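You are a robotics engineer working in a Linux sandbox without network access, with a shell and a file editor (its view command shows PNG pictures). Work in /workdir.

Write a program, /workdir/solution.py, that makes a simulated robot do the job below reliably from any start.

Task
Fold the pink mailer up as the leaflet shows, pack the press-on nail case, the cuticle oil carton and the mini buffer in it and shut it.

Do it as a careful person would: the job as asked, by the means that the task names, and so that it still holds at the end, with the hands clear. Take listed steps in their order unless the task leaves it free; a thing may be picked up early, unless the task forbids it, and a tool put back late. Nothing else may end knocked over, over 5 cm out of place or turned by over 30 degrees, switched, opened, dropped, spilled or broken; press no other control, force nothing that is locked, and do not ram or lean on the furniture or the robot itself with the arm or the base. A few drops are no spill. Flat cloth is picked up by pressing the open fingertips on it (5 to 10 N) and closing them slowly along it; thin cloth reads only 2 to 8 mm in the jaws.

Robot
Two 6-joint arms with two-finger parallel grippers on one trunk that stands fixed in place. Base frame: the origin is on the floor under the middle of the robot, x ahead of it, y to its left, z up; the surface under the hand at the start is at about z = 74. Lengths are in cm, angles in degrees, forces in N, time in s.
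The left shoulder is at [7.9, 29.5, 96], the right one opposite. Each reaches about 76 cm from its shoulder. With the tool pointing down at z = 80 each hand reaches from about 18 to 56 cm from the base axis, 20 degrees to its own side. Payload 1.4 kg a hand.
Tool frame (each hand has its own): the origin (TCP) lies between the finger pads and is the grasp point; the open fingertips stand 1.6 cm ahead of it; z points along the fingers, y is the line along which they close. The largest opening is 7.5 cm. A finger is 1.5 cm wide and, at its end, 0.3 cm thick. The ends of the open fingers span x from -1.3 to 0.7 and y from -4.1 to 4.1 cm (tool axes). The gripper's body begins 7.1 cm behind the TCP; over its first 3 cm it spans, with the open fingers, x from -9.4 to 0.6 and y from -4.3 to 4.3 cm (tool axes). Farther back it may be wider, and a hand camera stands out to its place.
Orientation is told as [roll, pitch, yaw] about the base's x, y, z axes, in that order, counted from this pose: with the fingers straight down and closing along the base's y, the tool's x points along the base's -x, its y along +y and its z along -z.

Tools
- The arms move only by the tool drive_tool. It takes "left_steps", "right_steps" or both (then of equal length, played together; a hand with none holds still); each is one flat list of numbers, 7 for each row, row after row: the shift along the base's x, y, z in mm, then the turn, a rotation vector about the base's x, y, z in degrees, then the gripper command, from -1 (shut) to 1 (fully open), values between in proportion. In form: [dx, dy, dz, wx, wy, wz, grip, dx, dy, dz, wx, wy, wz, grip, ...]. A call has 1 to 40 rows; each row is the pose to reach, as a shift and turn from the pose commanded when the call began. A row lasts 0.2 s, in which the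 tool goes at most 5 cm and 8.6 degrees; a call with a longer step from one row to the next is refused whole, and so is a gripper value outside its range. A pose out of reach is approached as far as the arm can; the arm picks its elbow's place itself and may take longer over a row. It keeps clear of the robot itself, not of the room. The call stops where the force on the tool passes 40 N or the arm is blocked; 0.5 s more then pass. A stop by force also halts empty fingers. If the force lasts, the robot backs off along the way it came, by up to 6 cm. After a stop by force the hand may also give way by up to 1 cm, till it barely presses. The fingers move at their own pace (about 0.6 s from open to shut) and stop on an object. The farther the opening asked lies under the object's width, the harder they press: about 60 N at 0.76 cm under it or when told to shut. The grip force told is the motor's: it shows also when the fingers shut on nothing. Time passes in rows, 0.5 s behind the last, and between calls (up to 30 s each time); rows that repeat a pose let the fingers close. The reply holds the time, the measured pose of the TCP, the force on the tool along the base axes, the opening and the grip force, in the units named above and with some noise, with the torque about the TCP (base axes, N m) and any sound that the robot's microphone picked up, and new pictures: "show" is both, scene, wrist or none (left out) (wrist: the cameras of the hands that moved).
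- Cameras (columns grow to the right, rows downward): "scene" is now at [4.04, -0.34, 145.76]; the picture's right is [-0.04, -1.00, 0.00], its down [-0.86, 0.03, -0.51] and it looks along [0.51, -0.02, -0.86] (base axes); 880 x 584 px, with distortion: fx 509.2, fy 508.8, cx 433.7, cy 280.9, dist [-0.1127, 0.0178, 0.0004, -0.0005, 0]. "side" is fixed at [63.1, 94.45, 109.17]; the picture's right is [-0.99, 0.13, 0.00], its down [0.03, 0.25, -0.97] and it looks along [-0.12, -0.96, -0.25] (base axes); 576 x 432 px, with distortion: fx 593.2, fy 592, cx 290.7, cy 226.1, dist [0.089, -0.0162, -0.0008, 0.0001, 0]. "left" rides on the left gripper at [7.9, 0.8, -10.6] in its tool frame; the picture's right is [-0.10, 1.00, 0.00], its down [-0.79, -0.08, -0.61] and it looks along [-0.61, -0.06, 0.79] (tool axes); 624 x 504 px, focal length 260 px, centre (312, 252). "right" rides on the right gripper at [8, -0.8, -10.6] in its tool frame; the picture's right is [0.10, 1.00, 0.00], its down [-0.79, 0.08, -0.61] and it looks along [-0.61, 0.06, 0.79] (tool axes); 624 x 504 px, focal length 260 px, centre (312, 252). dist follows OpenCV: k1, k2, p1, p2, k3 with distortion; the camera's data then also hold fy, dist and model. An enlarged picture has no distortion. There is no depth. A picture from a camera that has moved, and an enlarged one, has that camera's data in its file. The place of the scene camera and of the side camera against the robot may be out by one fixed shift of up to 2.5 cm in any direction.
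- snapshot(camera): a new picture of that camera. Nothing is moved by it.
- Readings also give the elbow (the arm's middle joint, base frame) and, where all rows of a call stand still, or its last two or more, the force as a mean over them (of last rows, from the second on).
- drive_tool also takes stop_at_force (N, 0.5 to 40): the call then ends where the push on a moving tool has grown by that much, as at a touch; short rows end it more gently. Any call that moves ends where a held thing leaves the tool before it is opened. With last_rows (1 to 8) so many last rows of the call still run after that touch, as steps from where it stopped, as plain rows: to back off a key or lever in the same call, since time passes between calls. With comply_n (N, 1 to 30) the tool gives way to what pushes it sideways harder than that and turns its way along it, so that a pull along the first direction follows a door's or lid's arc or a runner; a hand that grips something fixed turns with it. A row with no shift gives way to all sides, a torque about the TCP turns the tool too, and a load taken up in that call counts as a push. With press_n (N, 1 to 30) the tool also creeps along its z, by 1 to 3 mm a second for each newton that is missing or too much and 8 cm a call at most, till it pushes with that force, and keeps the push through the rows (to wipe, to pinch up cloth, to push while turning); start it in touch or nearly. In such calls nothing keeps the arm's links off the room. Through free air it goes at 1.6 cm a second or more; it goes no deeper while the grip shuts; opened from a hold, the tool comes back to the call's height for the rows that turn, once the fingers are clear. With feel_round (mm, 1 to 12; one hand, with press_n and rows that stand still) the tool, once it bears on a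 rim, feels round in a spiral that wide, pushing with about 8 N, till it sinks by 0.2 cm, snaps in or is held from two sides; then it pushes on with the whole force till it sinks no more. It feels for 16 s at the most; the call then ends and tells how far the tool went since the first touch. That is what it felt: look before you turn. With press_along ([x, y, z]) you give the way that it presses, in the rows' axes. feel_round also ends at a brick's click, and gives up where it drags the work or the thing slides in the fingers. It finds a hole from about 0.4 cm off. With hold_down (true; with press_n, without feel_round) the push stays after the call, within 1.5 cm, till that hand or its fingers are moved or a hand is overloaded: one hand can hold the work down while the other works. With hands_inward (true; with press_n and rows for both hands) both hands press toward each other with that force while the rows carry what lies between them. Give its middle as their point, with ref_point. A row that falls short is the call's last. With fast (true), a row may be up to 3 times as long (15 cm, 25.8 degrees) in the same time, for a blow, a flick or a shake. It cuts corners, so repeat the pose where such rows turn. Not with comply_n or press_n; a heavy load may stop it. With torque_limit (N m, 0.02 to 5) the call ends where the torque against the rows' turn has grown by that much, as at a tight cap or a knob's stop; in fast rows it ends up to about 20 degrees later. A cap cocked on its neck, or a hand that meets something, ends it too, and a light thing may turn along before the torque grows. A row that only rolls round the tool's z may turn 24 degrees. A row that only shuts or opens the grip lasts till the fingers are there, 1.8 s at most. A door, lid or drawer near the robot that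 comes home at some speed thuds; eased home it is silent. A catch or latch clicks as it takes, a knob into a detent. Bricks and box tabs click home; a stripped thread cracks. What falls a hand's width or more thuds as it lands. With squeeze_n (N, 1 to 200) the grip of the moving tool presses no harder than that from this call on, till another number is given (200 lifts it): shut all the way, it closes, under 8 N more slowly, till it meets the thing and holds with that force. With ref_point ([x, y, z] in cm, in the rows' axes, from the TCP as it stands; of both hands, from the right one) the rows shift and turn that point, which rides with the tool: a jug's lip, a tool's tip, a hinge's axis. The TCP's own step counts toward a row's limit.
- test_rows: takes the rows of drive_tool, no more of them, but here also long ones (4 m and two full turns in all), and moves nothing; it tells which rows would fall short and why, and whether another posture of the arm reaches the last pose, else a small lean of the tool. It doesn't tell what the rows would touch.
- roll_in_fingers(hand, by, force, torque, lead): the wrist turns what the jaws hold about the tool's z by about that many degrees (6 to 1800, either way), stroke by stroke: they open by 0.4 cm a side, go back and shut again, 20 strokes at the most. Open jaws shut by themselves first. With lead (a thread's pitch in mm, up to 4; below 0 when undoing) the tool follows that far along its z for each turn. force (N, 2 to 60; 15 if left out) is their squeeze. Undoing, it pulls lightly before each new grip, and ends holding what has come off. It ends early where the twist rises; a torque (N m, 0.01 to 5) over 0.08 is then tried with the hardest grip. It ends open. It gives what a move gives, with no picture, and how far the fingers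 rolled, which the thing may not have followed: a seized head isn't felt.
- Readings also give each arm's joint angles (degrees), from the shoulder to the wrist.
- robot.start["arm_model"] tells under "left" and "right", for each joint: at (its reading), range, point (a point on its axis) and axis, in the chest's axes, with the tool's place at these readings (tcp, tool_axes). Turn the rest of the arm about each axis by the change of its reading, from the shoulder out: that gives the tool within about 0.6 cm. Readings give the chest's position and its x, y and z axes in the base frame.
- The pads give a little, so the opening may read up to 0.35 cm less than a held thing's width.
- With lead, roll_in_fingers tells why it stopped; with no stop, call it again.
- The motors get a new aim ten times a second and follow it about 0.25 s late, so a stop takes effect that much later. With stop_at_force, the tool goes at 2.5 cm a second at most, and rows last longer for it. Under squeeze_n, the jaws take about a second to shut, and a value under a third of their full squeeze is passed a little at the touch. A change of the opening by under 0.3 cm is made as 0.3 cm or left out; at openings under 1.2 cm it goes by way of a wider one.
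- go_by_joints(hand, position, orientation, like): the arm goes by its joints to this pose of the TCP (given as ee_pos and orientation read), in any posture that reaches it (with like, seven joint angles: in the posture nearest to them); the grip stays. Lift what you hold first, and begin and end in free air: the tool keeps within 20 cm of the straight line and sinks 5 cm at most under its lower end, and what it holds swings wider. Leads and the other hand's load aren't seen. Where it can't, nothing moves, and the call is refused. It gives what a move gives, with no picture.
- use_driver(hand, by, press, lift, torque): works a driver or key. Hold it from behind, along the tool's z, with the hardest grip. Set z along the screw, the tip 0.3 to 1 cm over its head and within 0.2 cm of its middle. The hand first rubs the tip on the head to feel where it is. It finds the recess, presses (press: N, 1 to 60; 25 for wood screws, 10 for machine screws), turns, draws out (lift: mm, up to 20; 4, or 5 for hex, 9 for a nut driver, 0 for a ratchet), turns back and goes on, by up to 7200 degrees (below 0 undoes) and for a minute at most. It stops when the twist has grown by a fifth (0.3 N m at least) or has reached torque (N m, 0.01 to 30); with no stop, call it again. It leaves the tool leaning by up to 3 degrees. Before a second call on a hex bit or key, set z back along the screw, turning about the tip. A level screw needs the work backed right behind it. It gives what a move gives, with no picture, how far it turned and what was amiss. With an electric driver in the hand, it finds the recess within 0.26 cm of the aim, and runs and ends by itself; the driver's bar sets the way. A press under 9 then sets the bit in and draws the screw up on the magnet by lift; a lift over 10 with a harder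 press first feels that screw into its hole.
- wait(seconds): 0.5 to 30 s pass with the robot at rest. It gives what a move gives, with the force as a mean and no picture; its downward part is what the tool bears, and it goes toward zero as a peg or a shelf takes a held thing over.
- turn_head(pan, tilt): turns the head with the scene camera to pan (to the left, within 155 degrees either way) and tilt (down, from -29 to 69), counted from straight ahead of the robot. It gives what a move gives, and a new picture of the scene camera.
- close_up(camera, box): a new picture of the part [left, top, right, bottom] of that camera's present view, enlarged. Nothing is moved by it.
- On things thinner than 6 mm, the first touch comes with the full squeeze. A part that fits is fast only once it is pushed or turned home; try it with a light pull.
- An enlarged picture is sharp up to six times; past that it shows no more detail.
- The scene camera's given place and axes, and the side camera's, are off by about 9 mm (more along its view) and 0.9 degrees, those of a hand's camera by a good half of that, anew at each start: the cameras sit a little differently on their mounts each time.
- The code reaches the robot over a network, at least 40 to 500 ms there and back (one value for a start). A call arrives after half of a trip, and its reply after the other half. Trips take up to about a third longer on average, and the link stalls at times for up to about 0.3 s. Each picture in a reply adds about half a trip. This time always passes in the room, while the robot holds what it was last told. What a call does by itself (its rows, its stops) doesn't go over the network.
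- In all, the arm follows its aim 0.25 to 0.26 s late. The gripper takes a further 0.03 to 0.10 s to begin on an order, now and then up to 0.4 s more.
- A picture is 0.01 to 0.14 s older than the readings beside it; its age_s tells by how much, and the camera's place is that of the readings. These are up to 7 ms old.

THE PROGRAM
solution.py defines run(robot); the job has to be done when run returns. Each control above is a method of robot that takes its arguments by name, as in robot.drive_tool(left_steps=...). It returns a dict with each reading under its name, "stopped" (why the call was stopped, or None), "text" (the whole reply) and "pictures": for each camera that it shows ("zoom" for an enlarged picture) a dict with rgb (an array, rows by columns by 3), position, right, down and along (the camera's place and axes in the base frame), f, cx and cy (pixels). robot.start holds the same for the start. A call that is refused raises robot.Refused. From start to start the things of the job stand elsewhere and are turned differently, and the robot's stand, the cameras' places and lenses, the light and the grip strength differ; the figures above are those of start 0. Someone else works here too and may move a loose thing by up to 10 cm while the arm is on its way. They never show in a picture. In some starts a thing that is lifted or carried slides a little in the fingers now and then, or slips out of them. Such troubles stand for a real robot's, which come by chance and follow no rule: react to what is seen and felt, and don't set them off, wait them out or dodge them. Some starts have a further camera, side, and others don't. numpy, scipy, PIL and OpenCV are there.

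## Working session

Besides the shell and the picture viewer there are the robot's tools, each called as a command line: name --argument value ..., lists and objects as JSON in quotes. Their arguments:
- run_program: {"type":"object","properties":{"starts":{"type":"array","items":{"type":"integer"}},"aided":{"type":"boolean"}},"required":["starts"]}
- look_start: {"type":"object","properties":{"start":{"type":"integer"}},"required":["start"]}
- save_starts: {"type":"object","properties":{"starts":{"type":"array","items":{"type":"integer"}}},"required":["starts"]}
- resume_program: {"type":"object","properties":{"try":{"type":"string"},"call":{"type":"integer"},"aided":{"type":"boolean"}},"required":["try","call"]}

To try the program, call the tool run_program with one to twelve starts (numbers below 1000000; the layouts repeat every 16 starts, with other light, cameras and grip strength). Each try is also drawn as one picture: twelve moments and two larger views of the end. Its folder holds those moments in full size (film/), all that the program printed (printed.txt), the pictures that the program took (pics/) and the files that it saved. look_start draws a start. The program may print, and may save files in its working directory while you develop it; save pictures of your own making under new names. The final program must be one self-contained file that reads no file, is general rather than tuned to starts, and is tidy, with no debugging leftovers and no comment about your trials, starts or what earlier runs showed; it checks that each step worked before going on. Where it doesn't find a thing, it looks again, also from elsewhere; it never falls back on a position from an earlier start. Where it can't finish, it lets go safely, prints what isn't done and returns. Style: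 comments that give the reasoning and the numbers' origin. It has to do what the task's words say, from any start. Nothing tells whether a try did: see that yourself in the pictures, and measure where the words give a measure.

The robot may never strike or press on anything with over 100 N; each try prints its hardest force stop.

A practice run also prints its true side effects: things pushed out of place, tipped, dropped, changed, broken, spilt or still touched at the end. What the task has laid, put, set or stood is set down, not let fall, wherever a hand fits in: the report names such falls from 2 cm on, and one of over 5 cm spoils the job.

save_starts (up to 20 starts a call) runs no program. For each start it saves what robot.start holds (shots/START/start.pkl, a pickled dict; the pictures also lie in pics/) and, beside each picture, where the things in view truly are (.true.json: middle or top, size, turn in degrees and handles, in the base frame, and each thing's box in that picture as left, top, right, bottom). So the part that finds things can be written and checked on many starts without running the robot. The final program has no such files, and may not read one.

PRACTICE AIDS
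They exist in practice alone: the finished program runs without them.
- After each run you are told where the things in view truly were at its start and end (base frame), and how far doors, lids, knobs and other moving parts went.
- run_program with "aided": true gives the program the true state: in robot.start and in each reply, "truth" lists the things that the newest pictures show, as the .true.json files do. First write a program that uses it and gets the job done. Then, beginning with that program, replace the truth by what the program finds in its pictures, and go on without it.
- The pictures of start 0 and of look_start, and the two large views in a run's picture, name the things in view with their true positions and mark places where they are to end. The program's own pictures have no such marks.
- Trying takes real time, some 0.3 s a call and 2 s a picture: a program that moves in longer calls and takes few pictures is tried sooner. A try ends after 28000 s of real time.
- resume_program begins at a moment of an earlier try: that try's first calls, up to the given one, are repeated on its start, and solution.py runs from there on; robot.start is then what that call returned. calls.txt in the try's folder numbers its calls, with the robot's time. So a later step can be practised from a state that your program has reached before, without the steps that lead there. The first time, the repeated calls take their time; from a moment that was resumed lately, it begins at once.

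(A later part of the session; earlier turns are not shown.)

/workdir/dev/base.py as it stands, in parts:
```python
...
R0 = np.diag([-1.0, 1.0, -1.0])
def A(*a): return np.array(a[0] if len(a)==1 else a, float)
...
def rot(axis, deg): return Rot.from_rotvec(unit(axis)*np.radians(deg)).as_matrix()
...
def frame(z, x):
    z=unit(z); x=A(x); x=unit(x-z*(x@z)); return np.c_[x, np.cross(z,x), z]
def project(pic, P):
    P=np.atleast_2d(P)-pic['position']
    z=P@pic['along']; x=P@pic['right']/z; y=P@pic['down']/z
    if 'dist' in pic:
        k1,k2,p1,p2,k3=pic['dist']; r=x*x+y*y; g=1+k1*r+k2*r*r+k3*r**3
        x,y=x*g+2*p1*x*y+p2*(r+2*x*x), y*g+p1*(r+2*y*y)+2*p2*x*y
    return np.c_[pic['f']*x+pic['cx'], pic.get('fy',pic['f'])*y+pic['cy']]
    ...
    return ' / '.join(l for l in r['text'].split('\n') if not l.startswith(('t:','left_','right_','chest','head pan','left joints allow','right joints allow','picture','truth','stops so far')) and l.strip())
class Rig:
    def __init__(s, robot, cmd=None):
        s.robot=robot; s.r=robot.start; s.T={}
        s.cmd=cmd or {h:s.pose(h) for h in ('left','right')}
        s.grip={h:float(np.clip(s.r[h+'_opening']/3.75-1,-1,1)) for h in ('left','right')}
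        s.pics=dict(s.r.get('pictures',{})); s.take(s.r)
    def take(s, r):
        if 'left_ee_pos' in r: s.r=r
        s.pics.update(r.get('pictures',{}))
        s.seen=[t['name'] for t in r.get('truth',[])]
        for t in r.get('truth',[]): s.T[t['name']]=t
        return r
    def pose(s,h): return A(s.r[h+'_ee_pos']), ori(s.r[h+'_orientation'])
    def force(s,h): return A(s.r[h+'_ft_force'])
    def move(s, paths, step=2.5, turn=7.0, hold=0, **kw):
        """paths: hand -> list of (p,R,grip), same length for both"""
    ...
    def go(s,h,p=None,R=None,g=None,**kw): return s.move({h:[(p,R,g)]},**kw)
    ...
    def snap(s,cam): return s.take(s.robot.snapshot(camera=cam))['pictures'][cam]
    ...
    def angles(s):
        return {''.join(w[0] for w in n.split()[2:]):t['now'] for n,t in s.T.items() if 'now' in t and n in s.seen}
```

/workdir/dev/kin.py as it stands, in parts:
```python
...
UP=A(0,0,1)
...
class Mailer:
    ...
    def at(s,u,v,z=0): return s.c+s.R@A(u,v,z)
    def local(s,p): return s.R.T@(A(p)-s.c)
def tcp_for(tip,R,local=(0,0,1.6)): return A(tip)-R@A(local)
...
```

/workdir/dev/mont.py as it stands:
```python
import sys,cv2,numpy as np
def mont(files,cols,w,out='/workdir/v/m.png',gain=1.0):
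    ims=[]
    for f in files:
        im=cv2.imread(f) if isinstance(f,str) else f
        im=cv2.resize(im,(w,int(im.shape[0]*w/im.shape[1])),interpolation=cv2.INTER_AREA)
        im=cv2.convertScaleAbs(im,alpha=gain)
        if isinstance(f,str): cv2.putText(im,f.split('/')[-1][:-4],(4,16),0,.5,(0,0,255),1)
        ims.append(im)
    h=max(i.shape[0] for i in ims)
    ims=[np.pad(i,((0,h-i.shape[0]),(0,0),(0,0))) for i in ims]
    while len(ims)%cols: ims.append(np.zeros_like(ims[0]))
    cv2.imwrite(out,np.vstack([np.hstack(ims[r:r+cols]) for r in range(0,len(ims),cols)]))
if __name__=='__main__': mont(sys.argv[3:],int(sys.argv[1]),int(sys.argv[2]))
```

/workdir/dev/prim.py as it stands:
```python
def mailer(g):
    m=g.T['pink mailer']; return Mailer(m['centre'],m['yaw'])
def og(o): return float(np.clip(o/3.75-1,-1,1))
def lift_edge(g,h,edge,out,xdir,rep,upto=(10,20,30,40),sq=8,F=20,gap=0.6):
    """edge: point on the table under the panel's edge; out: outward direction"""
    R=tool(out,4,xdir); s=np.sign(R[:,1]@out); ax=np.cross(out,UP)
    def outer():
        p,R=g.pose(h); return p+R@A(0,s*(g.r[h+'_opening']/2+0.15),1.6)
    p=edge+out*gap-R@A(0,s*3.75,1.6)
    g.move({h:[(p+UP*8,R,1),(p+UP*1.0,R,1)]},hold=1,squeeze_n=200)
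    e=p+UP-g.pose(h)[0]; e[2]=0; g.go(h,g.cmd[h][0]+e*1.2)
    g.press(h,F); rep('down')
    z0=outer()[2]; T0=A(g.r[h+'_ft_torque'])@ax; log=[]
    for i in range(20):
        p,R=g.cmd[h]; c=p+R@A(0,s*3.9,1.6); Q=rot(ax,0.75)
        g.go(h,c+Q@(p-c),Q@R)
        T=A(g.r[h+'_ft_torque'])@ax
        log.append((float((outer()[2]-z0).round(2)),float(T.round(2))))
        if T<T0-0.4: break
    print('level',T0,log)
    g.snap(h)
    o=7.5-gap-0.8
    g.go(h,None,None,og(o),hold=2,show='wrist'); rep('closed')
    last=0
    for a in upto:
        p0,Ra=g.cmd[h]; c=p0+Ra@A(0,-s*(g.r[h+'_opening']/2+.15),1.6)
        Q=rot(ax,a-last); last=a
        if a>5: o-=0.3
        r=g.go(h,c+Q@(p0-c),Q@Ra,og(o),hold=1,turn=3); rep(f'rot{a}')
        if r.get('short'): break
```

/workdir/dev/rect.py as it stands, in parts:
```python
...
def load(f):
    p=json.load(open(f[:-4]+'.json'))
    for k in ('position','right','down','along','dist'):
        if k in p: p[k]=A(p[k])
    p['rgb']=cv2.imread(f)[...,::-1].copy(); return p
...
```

run_program --starts '[9]' --aided true

```text
start 9: the program ran to its end; ended at 29 s after 27 calls; force stops 0; side effects: nail mailer front is still touched; picture: runs/014_start9/film.png
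truly, at the start (base frame, cm): pink mailer middle [48.3, -21.2, 74.1], turned -88.0 degrees; press-on nail case middle [44.1, 24.9, 75.2], turned 4.0 degrees; pink mailer inside top [48.7, -21.2, 74.3], turned -88.0 degrees; cuticle oil carton middle [44.6, 17.7, 75.2], turned 4.0 degrees; mini buffer middle [45.0, 12.2, 75.2], turned 4.0 degrees; pink mailer left front ear middle [39.0, -9.4, 74.1], turned to -0.0 degrees (shut 90.0, open 0.0); pink mailer front wall middle [39.2, -21.5, 74.1], turned to 0.0 degrees (shut 90.0, open 0.0); pink mailer left outer wall middle [47.9, -8.2, 74.1], turned to -0.0 degrees (shut 90.0, open 0.0); pink mailer left wall top middle [47.8, -4.7, 74.1], turned to 0.0 degrees (shut 90.0, open 0.0); pink mailer left inner wall middle [47.6, -1.3, 74.1], turned to 0.0 degrees (shut 90.0, open 0.0); pink mailer right front ear middle [39.7, -33.6, 74.1], turned to -0.0 degrees (shut 90.0, open 0.0); pink mailer left back ear middle [56.8, -8.8, 74.1], turned to 0.0 degrees (shut 90.0, open 0.0); pink mailer back wall middle [57.3, -20.9, 74.1], turned to -0.0 degrees (shut 90.0, open 0.0); pink mailer right outer wall middle [48.7, -34.2, 74.1], turned to -0.0 degrees (shut 90.0, open 0.0); pink mailer right wall top middle [48.8, -37.7, 74.1], turned to 0.0 degrees (shut 90.0, open 0.0); pink mailer right back ear middle [57.5, -33.1, 74.1], turned to 0.0 degrees (shut 90.0, open 0.0)
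truly, at the end (base frame, cm): pink mailer middle [48.9, -21.1, 74.2], turned -87.0 degrees; press-on nail case middle [44.1, 24.9, 75.2], turned 4.0 degrees; pink mailer inside top [49.3, -21.1, 74.3], turned -87.0 degrees; cuticle oil carton middle [44.6, 17.7, 75.2], turned 4.0 degrees; mini buffer middle [45.0, 12.2, 75.2], turned 4.0 degrees; pink mailer front wall middle [39.9, -21.6, 74.1], turned to 0.0 degrees (shut 90.0, open 0.0); pink mailer right front ear middle [40.6, -33.7, 74.2], turned to 0.0 degrees (shut 90.0, open 0.0); pink mailer right outer wall middle [49.6, -34.1, 74.2], turned to 0.2 degrees (shut 90.0, open 0.0); pink mailer right wall top middle [49.8, -37.6, 74.2], turned to -0.0 degrees (shut 90.0, open 0.0); pink mailer left front ear middle [39.4, -9.5, 74.2], turned to 0.0 degrees (shut 90.0, open 0.0); pink mailer back wall middle [58.0, -20.6, 74.2], turned to -0.0 degrees (shut 90.0, open 0.0); pink mailer right inner wall middle [49.9, -41.0, 74.2], turned to -0.0 degrees (shut 90.0, open 0.0); pink mailer left outer wall middle [48.2, -8.1, 74.2], turned to 0.1 degrees (shut 90.0, open 0.0); pink mailer right back ear middle [58.4, -32.8, 74.2], turned to 0.0 degrees (shut 90.0, open 0.0); pink mailer left wall top middle [48.1, -4.6, 74.2], turned to -0.0 degrees (shut 90.0, open 0.0); pink mailer left back ear middle [57.2, -8.5, 74.2], turned to 0.0 degrees (shut 90.0, open 0.0)
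truly, parts that move: pink mailer left front ear turns from 90 (shut) to 0 (open) degrees: -0 at the start, -0 to -0 on the way, 0 at the end; pink mailer front wall turns from 90 (shut) to 0 (open) degrees: 0 at the start, 0 to 5.2 on the way, 0 at the end; pink mailer left outer wall turns from 90 (shut) to 0 (open) degrees: -0 at the start, -0 to 0.1 on the way, 0.1 at the end; pink mailer left wall top turns from 90 (shut) to 0 (open) degrees: 0 at the start, 0 to 0 on the way, -0 at the end; pink mailer left inner wall turns from 90 (shut) to 0 (open) degrees: 0 at the start, 0 to 0 on the way, 0 at the end; pink mailer right front ear turns from 90 (shut) to 0 (open) degrees: -0 at the start, -0 to -0 on the way, 0 at the end; pink mailer left back ear turns from 90 (shut) to 0 (open) degrees: 0 at the start, 0 to 0 on the way, 0 at the end; pink mailer back wall turns from 90 (shut) to 0 (open) degrees: -0 at the start, -0 to -0 on the way, -0 at the end
down [ 4.02 -8.71  0.08] F [-1. -4. 20.] 7.48 0.0 [-0.0, 0.0, 0.0] [48.3, -21.2, 74.2] 0
level 0.8356493500587653 [(-0.03, 0.69), (-0.04, 0.69), (-0.02, 0.7), (-0.02, 0.62), (-0.02, -0.55)]
closed [ 4.05 -8.76 -0.12] F [-2. -9. 19.] 6.24 8.4 [0.5, 0.0, 0.0] [48.8, -21.1, 74.2] 0
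rot5 [ 4.06 -8.75  0.19] F [-3. -9. 16.] 6.2 7.9 [5.2, 0.0, 0.0] [48.8, -21.1, 74.2] 0
rot10 [ 4.09 -8.66  0.45] F [-2. -8. 14.] 5.76 0.0 [0.0, 0.0, 0.0] [49.0, -21.1, 74.2] 0
rot20 [ 4.12 -8.54  1.  ] F [-1. -5. 13.] 5.44 0.1 [0.0, 0.0, 0.0] [48.9, -21.1, 74.2] 0
rot30 [ 4.12 -8.39  1.48] F [-1. -6. 11.] 5.12 0.0 [0.0, 0.0, 0.0] [48.9, -21.1, 74.2] 0
open [ 4.15 -9.24  2.15] F [-2. -6. 11.] 7.44 0.1 [0.0, 0.0, 0.0] [48.9, -21.1, 74.2] 0
```

```bash
cd /workdir/dev
python3 - <<'E'
s=open('base.py').read()
s=s.replace("class Rig:","""RESUME=None
class Counter:
    def __init__(s,robot,n=0): s._r=robot; s.n=n; s.start=robot.start; s.Refused=robot.Refused
    def __getattr__(s,k):
        f=getattr(s._r,k)
        def call(**kw):
            s.n+=1; return f(**kw)
        return call
class Rig:""")
s=s.replace("""        s.robot=robot; s.r=robot.start; s.T={}
""","""        s.robot=Counter(robot); s.r=robot.start; s.T={}; s.log={}
        if RESUME:
            st=pickle.loads(RESUME); s.robot.n=st['n']; s.cmd=st['cmd']; s.grip=st['grip']; s.r=st['r']; s.T=st['T']; s.pics={}; s.take(robot.start); return
""")
s=s.replace("    def pose(s,h)","""    def mark(s,tag=''):
        s.log[s.robot.n]=dict(n=s.robot.n,cmd=dict(s.cmd),grip=dict(s.grip),r={k:v for k,v in s.r.items() if k.startswith(('left','right','t')) and k not in('text','truth')},T=dict(s.T))
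        pickle.dump(s.log,open('state.pkl','wb'))
        return s.robot.n
    def pose(s,h)""")
open('base.py','w').write(s)
E
cat > mk.sh <<'E'
#!/bin/bash
cd /workdir/dev
if [ "$1" = -r ]; then R=$2; C=$3; shift 3; cat "$@" > ../solution.py
python3 -c "
import pickle,glob
d=pickle.load(open(glob.glob('/workdir/runs/$R*/state.pkl')[0],'rb'))
open('/workdir/solution.py','a').write('\nRESUME=%r\n'%pickle.dumps(d[$C]))"
else cat "$@" > ../solution.py; fi
python3 -m py_compile ../solution.py
E
python3 -c "
import json
for i in range(16):
    d=json.load(open(f'../shots/{i}/pics/000_side.json')); print(i,d['position'],d['along'],d['f'])"
python3 - <<'E'
import cv2,glob,sys
import mont
fs=sorted(glob.glob('../runs/014_start9/pics/*right.png'))[1:]
mont.mont([cv2.imread(f)[120:280,190:440] for f in fs[:3]],3,500)
E
```

```text
0 [63.1, 94.45, 109.17] [-0.123, -0.9606, -0.2493] 593.2
1 [-19.19, -77.59, 110.9] [0.6805, 0.6756, -0.2838] 514.3
2 [48.72, -87.17, 116.61] [0.023, 0.9216, -0.3875] 475.8
3 [33.76, -93.5, 125.23] [0.1598, 0.8676, -0.4709] 480.5
4 [-1.17, -75.59, 110.33] [0.6624, 0.6907, -0.29] 593.2
5 [80.5, 59.57, 126.09] [-0.4891, -0.7041, -0.5148] 571.1
6 [68.49, 77.92, 128.5] [-0.2227, -0.865, -0.4496] 593.2
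7 [1.31, -76.62, 128.1] [0.6152, 0.6327, -0.4703] 537.9
8 [83.04, 58.04, 115.03] [-0.5142, -0.7787, -0.3595] 562.6
9 [31.91, -95.95, 113.69] [0.3229, 0.8985, -0.2974] 479.3
10 [61.11, 73.53, 127.48] [-0.2918, -0.8404, -0.4568] 593.2
11 [101.25, 53.14, 111.16] [-0.7091, -0.6344, -0.3077] 593.2
12 [54.34, 81.95, 114.24] [-0.0882, -0.9365, -0.3394] 593.2
13 [59.83, 112.1, 130.77] [-0.1718, -0.9098, -0.3778] 593.2
14 [11.98, 72.88, 110.96] [0.3153, -0.9002, -0.3004] 593.2
15 [46.11, 89.35, 108.37] [-0.0666, -0.9701, -0.2333] 593.2
```

View /workdir/v/m.png

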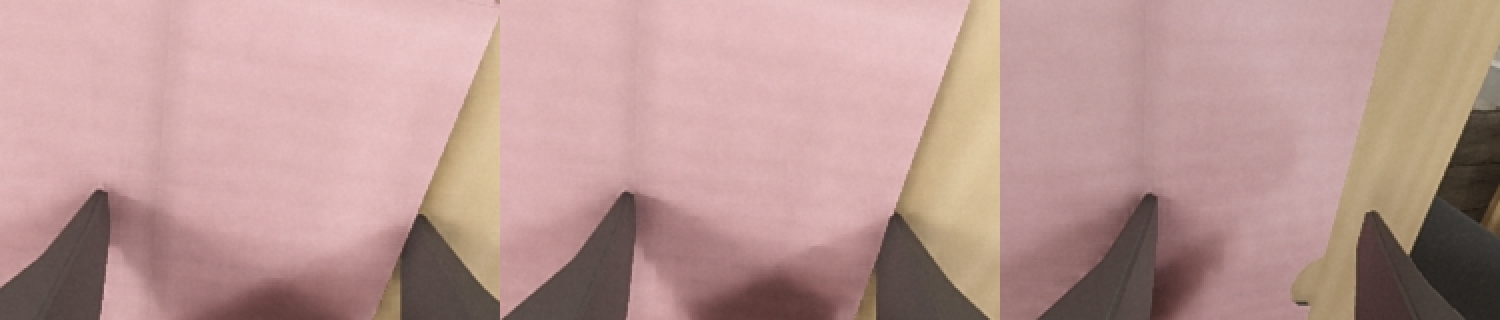

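```bash
cd /workdir/dev; python3 - <<'E'
s=open('prim.py').read()
i=s.index("    g.snap(h)\n    o=7.5")
s=s[:i]+"""    o=7.5-gap-0.8
    g.go(h,None,None,og(o),hold=2); rep('closed'); print('mark',g.mark())
    return s,ax
"""
open('prim.py','w').write(s)
E
cat > e2.py <<'E'
def run(robot):
    g=Rig(robot); M=mailer(g)
    h='right'
    def tip(h): p,R=g.pose(h); return M.local(p+R[:,2]*1.6)
    def rep(t):
        a=g.angles(); print(t,tip(h),'F',(M.R.T@g.force(h)).round(0),g.r[h+'_opening'],g.r[h+'_grasp_force'],[a.get(k) for k in ('fw','lfe','rfe')],g.T['pink mailer']['centre'],g.T['pink mailer']['tilt'])
    g.go('left',A(25,45,100),R0,1,show='scene')
    s,ax=lift_edge(g,h,M.at(4,-12.2),-M.v,M.u,rep)
    def shot():
        c=project(g.pics['side'],M.at(4,-9,1))[0]; g.take(robot.close_up(camera='side',box=[int(c[0]-48),int(c[1]-36),int(c[0]+48),int(c[1]+36)])); g.snap('scene')
    shot()
    for a in range(3,31,3):
        p0,Ra=g.cmd[h]; c=p0+Ra@A(0,-s*(g.r[h+'_opening']/2+.15),1.6)
        Q=rot(ax,3)
        r=g.go(h,c+Q@(p0-c),Q@Ra,-1,squeeze_n=8); rep(f'rot{a}')
        if a%6==0: shot()
        if g.r[h+'_opening']<3: break
    g.go(h,None,None,1,hold=3); rep('open')
E
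./mk.sh base.py kin.py prim.py e2.py
```

```text
(no output)
```

run_program --starts '[9]' --aided true

```text
start 9: the program ran to its end; ended at 34 s after 43 calls; force stops 0; side effects: nail mailer is still touched; nail mailer front is still touched; picture: runs/015_start9/film.png
truly, at the start (base frame, cm): pink mailer middle [48.3, -21.2, 74.1], turned -88.0 degrees; press-on nail case middle [44.1, 24.9, 75.2], turned 4.0 degrees; pink mailer inside top [48.7, -21.2, 74.3], turned -88.0 degrees; cuticle oil carton middle [44.6, 17.7, 75.2], turned 4.0 degrees; mini buffer middle [45.0, 12.2, 75.2], turned 4.0 degrees; pink mailer left front ear middle [39.0, -9.4, 74.1], turned to -0.0 degrees (shut 90.0, open 0.0); pink mailer front wall middle [39.2, -21.5, 74.1], turned to 0.0 degrees (shut 90.0, open 0.0); pink mailer left outer wall middle [47.9, -8.2, 74.1], turned to -0.0 degrees (shut 90.0, open 0.0); pink mailer left wall top middle [47.8, -4.7, 74.1], turned to 0.0 degrees (shut 90.0, open 0.0); pink mailer left inner wall middle [47.6, -1.3, 74.1], turned to 0.0 degrees (shut 90.0, open 0.0); pink mailer right front ear middle [39.7, -33.6, 74.1], turned to -0.0 degrees (shut 90.0, open 0.0); pink mailer left back ear middle [56.8, -8.8, 74.1], turned to 0.0 degrees (shut 90.0, open 0.0); pink mailer back wall middle [57.3, -20.9, 74.1], turned to -0.0 degrees (shut 90.0, open 0.0); pink mailer right outer wall middle [48.7, -34.2, 74.1], turned to -0.0 degrees (shut 90.0, open 0.0); pink mailer right wall top middle [48.8, -37.7, 74.1], turned to 0.0 degrees (shut 90.0, open 0.0); pink mailer right back ear middle [57.5, -33.1, 74.1], turned to 0.0 degrees (shut 90.0, open 0.0)
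truly, at the end (base frame, cm): pink mailer middle [49.1, -21.1, 74.2], turned -87.0 degrees; press-on nail case middle [44.1, 24.9, 75.2], turned 4.0 degrees; pink mailer inside top [49.5, -21.1, 74.3], turned -87.0 degrees; cuticle oil carton middle [44.6, 17.7, 75.2], turned 4.0 degrees; mini buffer middle [45.0, 12.2, 75.2], turned 4.0 degrees; pink mailer front wall middle [40.1, -21.6, 74.6], turned to 8.0 degrees (shut 90.0, open 0.0); pink mailer right front ear middle [40.9, -33.7, 74.6], turned to -0.0 degrees (shut 90.0, open 0.0); pink mailer right outer wall middle [49.8, -34.1, 74.2], turned to 0.4 degrees (shut 90.0, open 0.0); pink mailer right wall top middle [50.0, -37.5, 74.2], turned to -0.0 degrees (shut 90.0, open 0.0); pink mailer left front ear middle [39.5, -9.5, 74.6], turned to 0.0 degrees (shut 90.0, open 0.0); pink mailer back wall middle [58.1, -20.5, 74.2], turned to -0.0 degrees (shut 90.0, open 0.0); pink mailer right inner wall middle [50.2, -41.0, 74.2], turned to -0.0 degrees (shut 90.0, open 0.0); pink mailer left outer wall middle [48.3, -8.1, 74.2], turned to 0.1 degrees (shut 90.0, open 0.0); pink mailer right back ear middle [58.7, -32.7, 74.2], turned to 0.0 degrees (shut 90.0, open 0.0); pink mailer left wall top middle [48.1, -4.6, 74.2], turned to -0.0 degrees (shut 90.0, open 0.0); pink mailer left back ear middle [57.2, -8.5, 74.2], turned to 0.0 degrees (shut 90.0, open 0.0)
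truly, parts that move: pink mailer left front ear turns from 90 (shut) to 0 (open) degrees: -0 at the start, -0 to -0 on the way, 0 at the end; pink mailer front wall turns from 90 (shut) to 0 (open) degrees: 0 at the start, 0 to 29.8 on the way, 8 at the end; pink mailer left outer wall turns from 90 (shut) to 0 (open) degrees: -0 at the start, -0 to 0.1 on the way, 0.1 at the end; pink mailer left wall top turns from 90 (shut) to 0 (open) degrees: 0 at the start, 0 to 0 on the way, -0 at the end; pink mailer left inner wall turns from 90 (shut) to 0 (open) degrees: 0 at the start, 0 to 0 on the way, 0 at the end; pink mailer right front ear turns from 90 (shut) to 0 (open) degrees: -0 at the start, -0 to -0 on the way, -0 at the end; pink mailer left back ear turns from 90 (shut) to 0 (open) degrees: 0 at the start, 0 to 0 on the way, 0 at the end; pink mailer back wall turns from 90 (shut) to 0 (open) degrees: -0 at the start, -0 to -0 on the way, -0 at the end
down [ 4.01 -8.71  0.08] F [-1. -4. 20.] 7.48 0.0 [-0.0, 0.0, 0.0] [48.3, -21.2, 74.2] 0
level 0.8356493500587653 [(-0.03, 0.69), (-0.04, 0.69), (-0.02, 0.7), (-0.02, 0.62), (-0.02, -0.55)]
closed [ 4.05 -8.59 -0.16] F [-2. -9. 18.] 6.12 3.2 [0.2, 0.0, -0.0] [49.0, -21.1, 74.2] 0
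mark 20
rot3 [ 4.1  -8.69  0.07] F [-2. -7. 16.] 5.76 11.1 [3.6, 0.0, -0.0] [49.1, -21.1, 74.2] 0
rot6 [ 4.12 -8.66  0.19] F [-3. -9. 16.] 5.76 11.1 [5.8, 0.0, -0.0] [49.1, -21.1, 74.2] 0
rot9 [ 4.13 -8.64  0.4 ] F [-4. -8. 14.] 5.76 11.2 [9.0, 0.0, -0.0] [49.1, -21.1, 74.1] 0
rot12 [ 4.13 -8.63  0.59] F [-1. -6. 14.] 5.76 11.4 [12.0, 0.0, -0.0] [49.1, -21.1, 74.1] 0
rot15 [ 4.11 -8.6   0.8 ] F [-3. -8. 13.] 5.76 10.6 [15.0, 0.0, -0.0] [49.1, -21.1, 74.1] 0
rot18 [ 4.13 -8.55  0.97] F [-2. -7. 14.] 5.76 11.5 [18.2, 0.0, -0.0] [49.1, -21.1, 74.1] 0
rot21 [ 4.14 -8.53  1.16] F [-1. -7. 14.] 5.76 11.0 [21.1, 0.0, -0.0] [49.1, -21.1, 74.1] 0
rot24 [ 4.13 -8.53  1.35] F [-1. -7. 12.] 5.76 10.6 [23.9, 0.0, -0.0] [49.1, -21.1, 74.1] 0
rot27 [ 4.16 -8.51  1.53] F [-2. -5. 12.] 5.76 10.9 [26.9, 0.0, -0.0] [49.1, -21.1, 74.1] 0
rot30 [ 4.16 -8.47  1.73] F [-2. -6. 11.] 5.76 10.9 [29.7, 0.0, -0.0] [49.1, -21.1, 74.1] 0
open [ 4.24 -8.98  2.06] F [-1. -6. 14.] 7.44 0.1 [8.0, 0.0, -0.0] [49.1, -21.1, 74.2] 0
```

```bash
cd /workdir/dev
cat >> prim.py <<'E'
def roll_up(g,h,s,ax,deg):
    g.go(h,None,None,-1,squeeze_n=8)
    p0,Ra=g.cmd[h]; c=p0+Ra@A(0,-s*(g.r[h+'_opening']/2+.15),1.6)
    return g.move({h:[(c+rot(ax,a)@(p0-c),rot(ax,a)@Ra,-1) for a in np.arange(3,deg+1,3)]})
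E
cat > e2.py <<'E'
def run(robot):
    g=Rig(robot); M=mailer(g)
    h='right'
    def tip(h): p,R=g.pose(h); return M.local(p+R[:,2]*1.6)
    def rep(t):
        a=g.angles(); print(t,tip(h),g.r[h+'_opening'],g.r[h+'_grasp_force'],[a.get(k) for k in ('fw','rfe')],g.T['pink mailer']['centre'],g.T['pink mailer']['tilt'])
    g.go('left',A(25,45,100),R0,1,show='scene')
    s,ax=lift_edge(g,h,M.at(14.95,-8.3),M.u,-M.v,rep)
    roll_up(g,h,s,ax,54); rep('rolled')
    g.go(h,None,None,1,hold=2); p,R=g.cmd[h]; g.go(h,p+UP*8,show='both'); rep('away')
    g.take(robot.wait(seconds=5)); rep('later'); print('mark',g.mark())
    def pose(a,r):
        M=mailer(g); d=M.u*np.cos(np.radians(a))+UP*np.sin(np.radians(a)); R=frame(-d,-M.v)
        return tcp_for(M.at(9.5,-8.6,0.15)+d*r,R),R
    for goal in (60,75,90,105,120,135):
        a=max(g.angles()['rfe'],33)
        g.move({h:[(*pose(a,8),og(4)),(*pose(a,2.7),og(4))]},hold=1)
        g.go(h,None,None,-1,hold=3,squeeze_n=20); rep(' pinch')
        g.move({h:[pose(b,2.7) for b in np.linspace(a,goal,8)]},hold=1); rep(f'bent {goal}')
        g.go(h,None,None,1,hold=3); rep(' open')
        g.go(h,*pose(goal,9),show='scene'); rep(' away')
    g.take(robot.wait(seconds=30)); rep('later')
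    g.take(robot.wait(seconds=30)); rep('later')
E
./mk.sh base.py kin.py prim.py e2.py
```

```text
(no output)
```

run_program --starts '[9]' --aided true

```text
start 9: the program ran to its end; ended at 184 s after 58 calls; force stops 0; side effects: none; picture: runs/016_start9/film.png
truly, at the start (base frame, cm): pink mailer middle [48.3, -21.2, 74.1], turned -88.0 degrees; press-on nail case middle [44.1, 24.9, 75.2], turned 4.0 degrees; pink mailer inside top [48.7, -21.2, 74.3], turned -88.0 degrees; cuticle oil carton middle [44.6, 17.7, 75.2], turned 4.0 degrees; mini buffer middle [45.0, 12.2, 75.2], turned 4.0 degrees; pink mailer left front ear middle [39.0, -9.4, 74.1], turned to -0.0 degrees (shut 90.0, open 0.0); pink mailer front wall middle [39.2, -21.5, 74.1], turned to 0.0 degrees (shut 90.0, open 0.0); pink mailer left outer wall middle [47.9, -8.2, 74.1], turned to -0.0 degrees (shut 90.0, open 0.0); pink mailer left wall top middle [47.8, -4.7, 74.1], turned to 0.0 degrees (shut 90.0, open 0.0); pink mailer left inner wall middle [47.6, -1.3, 74.1], turned to 0.0 degrees (shut 90.0, open 0.0); pink mailer right front ear middle [39.7, -33.6, 74.1], turned to -0.0 degrees (shut 90.0, open 0.0); pink mailer left back ear middle [56.8, -8.8, 74.1], turned to 0.0 degrees (shut 90.0, open 0.0); pink mailer back wall middle [57.3, -20.9, 74.1], turned to -0.0 degrees (shut 90.0, open 0.0); pink mailer right outer wall middle [48.7, -34.2, 74.1], turned to -0.0 degrees (shut 90.0, open 0.0); pink mailer right wall top middle [48.8, -37.7, 74.1], turned to 0.0 degrees (shut 90.0, open 0.0); pink mailer right back ear middle [57.5, -33.1, 74.1], turned to 0.0 degrees (shut 90.0, open 0.0)
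truly, at the end (base frame, cm): pink mailer middle [47.6, -21.7, 74.2], turned -87.0 degrees; press-on nail case middle [44.1, 24.9, 75.2], turned 4.0 degrees; pink mailer inside top [48.0, -21.7, 74.3], turned -87.0 degrees; cuticle oil carton middle [44.6, 17.7, 75.2], turned 4.0 degrees; mini buffer middle [45.0, 12.2, 75.2], turned 4.0 degrees; pink mailer front wall middle [38.6, -22.2, 74.1], turned to 0.0 degrees (shut 90.0, open 0.0); pink mailer right front ear middle [39.4, -34.3, 74.4], turned to 5.6 degrees (shut 90.0, open 0.0); pink mailer right outer wall middle [48.4, -34.7, 74.2], turned to 0.0 degrees (shut 90.0, open 0.0); pink mailer left front ear middle [38.0, -10.1, 74.2], turned to 0.0 degrees (shut 90.0, open 0.0); pink mailer right wall top middle [48.6, -38.2, 74.2], turned to 0.0 degrees (shut 90.0, open 0.0); pink mailer left outer wall middle [46.9, -8.7, 74.2], turned to 0.0 degrees (shut 90.0, open 0.0); pink mailer back wall middle [56.7, -21.2, 74.2], turned to -0.0 degrees (shut 90.0, open 0.0); pink mailer right inner wall middle [48.8, -41.6, 74.2], turned to 0.0 degrees (shut 90.0, open 0.0); pink mailer right back ear middle [57.2, -33.3, 74.2], turned to 0.0 degrees (shut 90.0, open 0.0); pink mailer left wall top middle [46.7, -5.3, 74.2], turned to -0.0 degrees (shut 90.0, open 0.0); pink mailer left back ear middle [55.8, -9.1, 74.2], turned to 0.0 degrees (shut 90.0, open 0.0)
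truly, parts that move: pink mailer left front ear turns from 90 (shut) to 0 (open) degrees: -0 at the start, -0 to -0 on the way, 0 at the end; pink mailer front wall turns from 90 (shut) to 0 (open) degrees: 0 at the start, 0 to 0 on the way, 0 at the end; pink mailer left outer wall turns from 90 (shut) to 0 (open) degrees: -0 at the start, -0 to -0 on the way, 0 at the end; pink mailer left wall top turns from 90 (shut) to 0 (open) degrees: 0 at the start, 0 to 0 on the way, -0 at the end; pink mailer left inner wall turns from 90 (shut) to 0 (open) degrees: 0 at the start, 0 to 0 on the way, 0 at the end; pink mailer right front ear turns from 90 (shut) to 0 (open) degrees: -0 at the start, -0 to 7.6 on the way, 5.6 at the end; pink mailer left back ear turns from 90 (shut) to 0 (open) degrees: 0 at the start, 0 to 0 on the way, 0 at the end; pink mailer back wall turns from 90 (shut) to 0 (open) degrees: -0 at the start, -0 to -0 on the way, -0 at the end
 -9.14  2.1 ] 0.0 0.1 [0.0, 7.6] [47.9, -21.4, 74.2] 0
 open [10.2  -9.06  2.69] 7.48 0.0 [-0.0, -0.0] [47.8, -21.8, 74.2] 0
 away [13.87 -8.66  6.86] 7.52 0.1 [-0.0, 5.8] [47.7, -21.8, 74.2] 0
   >> right hand out of reach, approached as far as the arm can: row 4 (row 4: joint 4 at its end (1 is at the shoulder); short by 1.2 cm and 6.0 degrees)
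 pinch [16.11 -8.75  5.8 ] 0.0 0.0 [-0.0, 5.8] [47.7, -21.8, 74.2] 0
bent 75 [10.78 -9.15  1.93] 0.0 0.0 [-0.0, 5.6] [47.7, -21.7, 74.2] 0
 open [10.86 -9.13  1.94] 7.52 0.0 [-0.0, 4.2] [47.6, -21.8, 74.2] 0
 away [11.94 -9.23  7.43] 7.52 0.0 [-0.0, 5.6] [47.6, -21.8, 74.2] 0
   >> right hand out of reach, approached as far as the arm can: row 6 (row 6: joint 4 at its end (1 is at the shoulder); short by 0.7 cm and 4.0 degrees)
 pinch [16.49 -9.13  4.75] 0.0 0.1 [-0.0, 5.6] [47.6, -21.8, 74.2] 0
bent 90 [ 9.83 -9.33  2.07] 0.0 0.0 [-0.0, 5.6] [47.6, -21.8, 74.2] 0
 open [ 9.97 -9.35  2.07] 7.48 0.1 [-0.0, 5.6] [47.6, -21.8, 74.2] 0
 away [ 9.98 -9.18  7.97] 7.48 0.1 [-0.0, 5.6] [47.6, -21.8, 74.2] 0
   >> right hand out of reach, approached as far as the arm can: row 9 (row 9: joint 4 at its end (1 is at the shoulder); short by 0.7 cm and 4.0 degrees)
 pinch [16.26 -9.15  4.76] 0.08 0.1 [-0.0, 5.6] [47.6, -21.8, 74.2] 0
bent 105 [ 9.09 -9.41  2.54] 0.08 0.0 [-0.0, 5.6] [47.6, -21.8, 74.2] 0
 open [ 9.23 -9.31  2.56] 7.52 0.0 [-0.0, 5.6] [47.6, -21.8, 74.2] 0
 away [ 7.65 -9.31  7.97] 7.52 0.1 [-0.0, 5.6] [47.6, -21.8, 74.2] 0
   >> right hand out of reach, approached as far as the arm can: row 11 (row 11: joint 4 at its end (1 is at the shoulder); short by 0.8 cm and 4.0 degrees)
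 pinch [16.14 -9.01  5.27] 0.0 33.5 [-0.0, 5.6] [47.6, -21.8, 74.2] 0
bent 120 [ 8.4  -9.28  2.65] 0.0 33.7 [-0.0, 5.6] [47.6, -21.8, 74.2] 0
 open [ 8.51 -9.14  2.77] 7.44 0.1 [-0.0, 5.6] [47.6, -21.8, 74.2] 0
 away [ 5.57 -9.41  6.69] 7.44 0.1 [-0.0, 5.6] [47.6, -21.8, 74.2] 0
   >> right hand out of reach, approached as far as the arm can: row 13 (row 13: joint 4 at its end (1 is at the shoulder); short by 0.8 cm and 4.0 degrees)
 pinch [16.17 -9.06  4.97] 0.0 0.0 [-0.0, 5.6] [47.6, -21.8, 74.2] 0
bent 135 [ 7.89 -9.05  1.9 ] 0.0 0.0 [-0.0, 5.6] [47.6, -21.8, 74.2] 0
 open [ 8.64 -8.9   2.77] 7.48 0.1 [-0.0, 5.6] [47.6, -21.8, 74.2] 0
 away [ 4.01 -9.01  5.69] 7.52 0.1 [0.0, 5.6] [47.6, -21.7, 74.2] 0
later [ 4.09 -9.45  5.92] 7.52 0.1 [0.0, 5.6] [47.6, -21.7, 74.2] 0
later [ 4.09 -9.45  5.92] 7.52 0.0 [0.0, 5.6] [47.6, -21.7, 74.2] 0
```

```bash
cd /workdir; ls; ls dev; cat dev/mk.sh; wc -l dev/*.py
```

```text
__pycache__
dev
pics
runs
shots
solution.py
start0
v
base.py
e1.py
e2.py
e3.py
kin.py
mk.sh
mont.py
prim.py
rect.py
t.py
#!/bin/bash
cd /workdir/dev
if [ "$1" = -r ]; then R=$2; C=$3; shift 3; cat "$@" > ../solution.py
python3 -c "
import pickle,glob
d=pickle.load(open(glob.glob('/workdir/runs/$R*/state.pkl')[0],'rb'))
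open('/workdir/solution.py','a').write('\nRESUME=%r\n'%pickle.dumps(d[$C]))"
else cat "$@" > ../solution.py; fi
python3 -m py_compile ../solution.py
  106 dev/base.py
   18 dev/e1.py
   23 dev/e2.py
   17 dev/e3.py
   40 dev/kin.py
   14 dev/mont.py
   27 dev/prim.py
   17 dev/rect.py
   35 dev/t.py
  297 total
```

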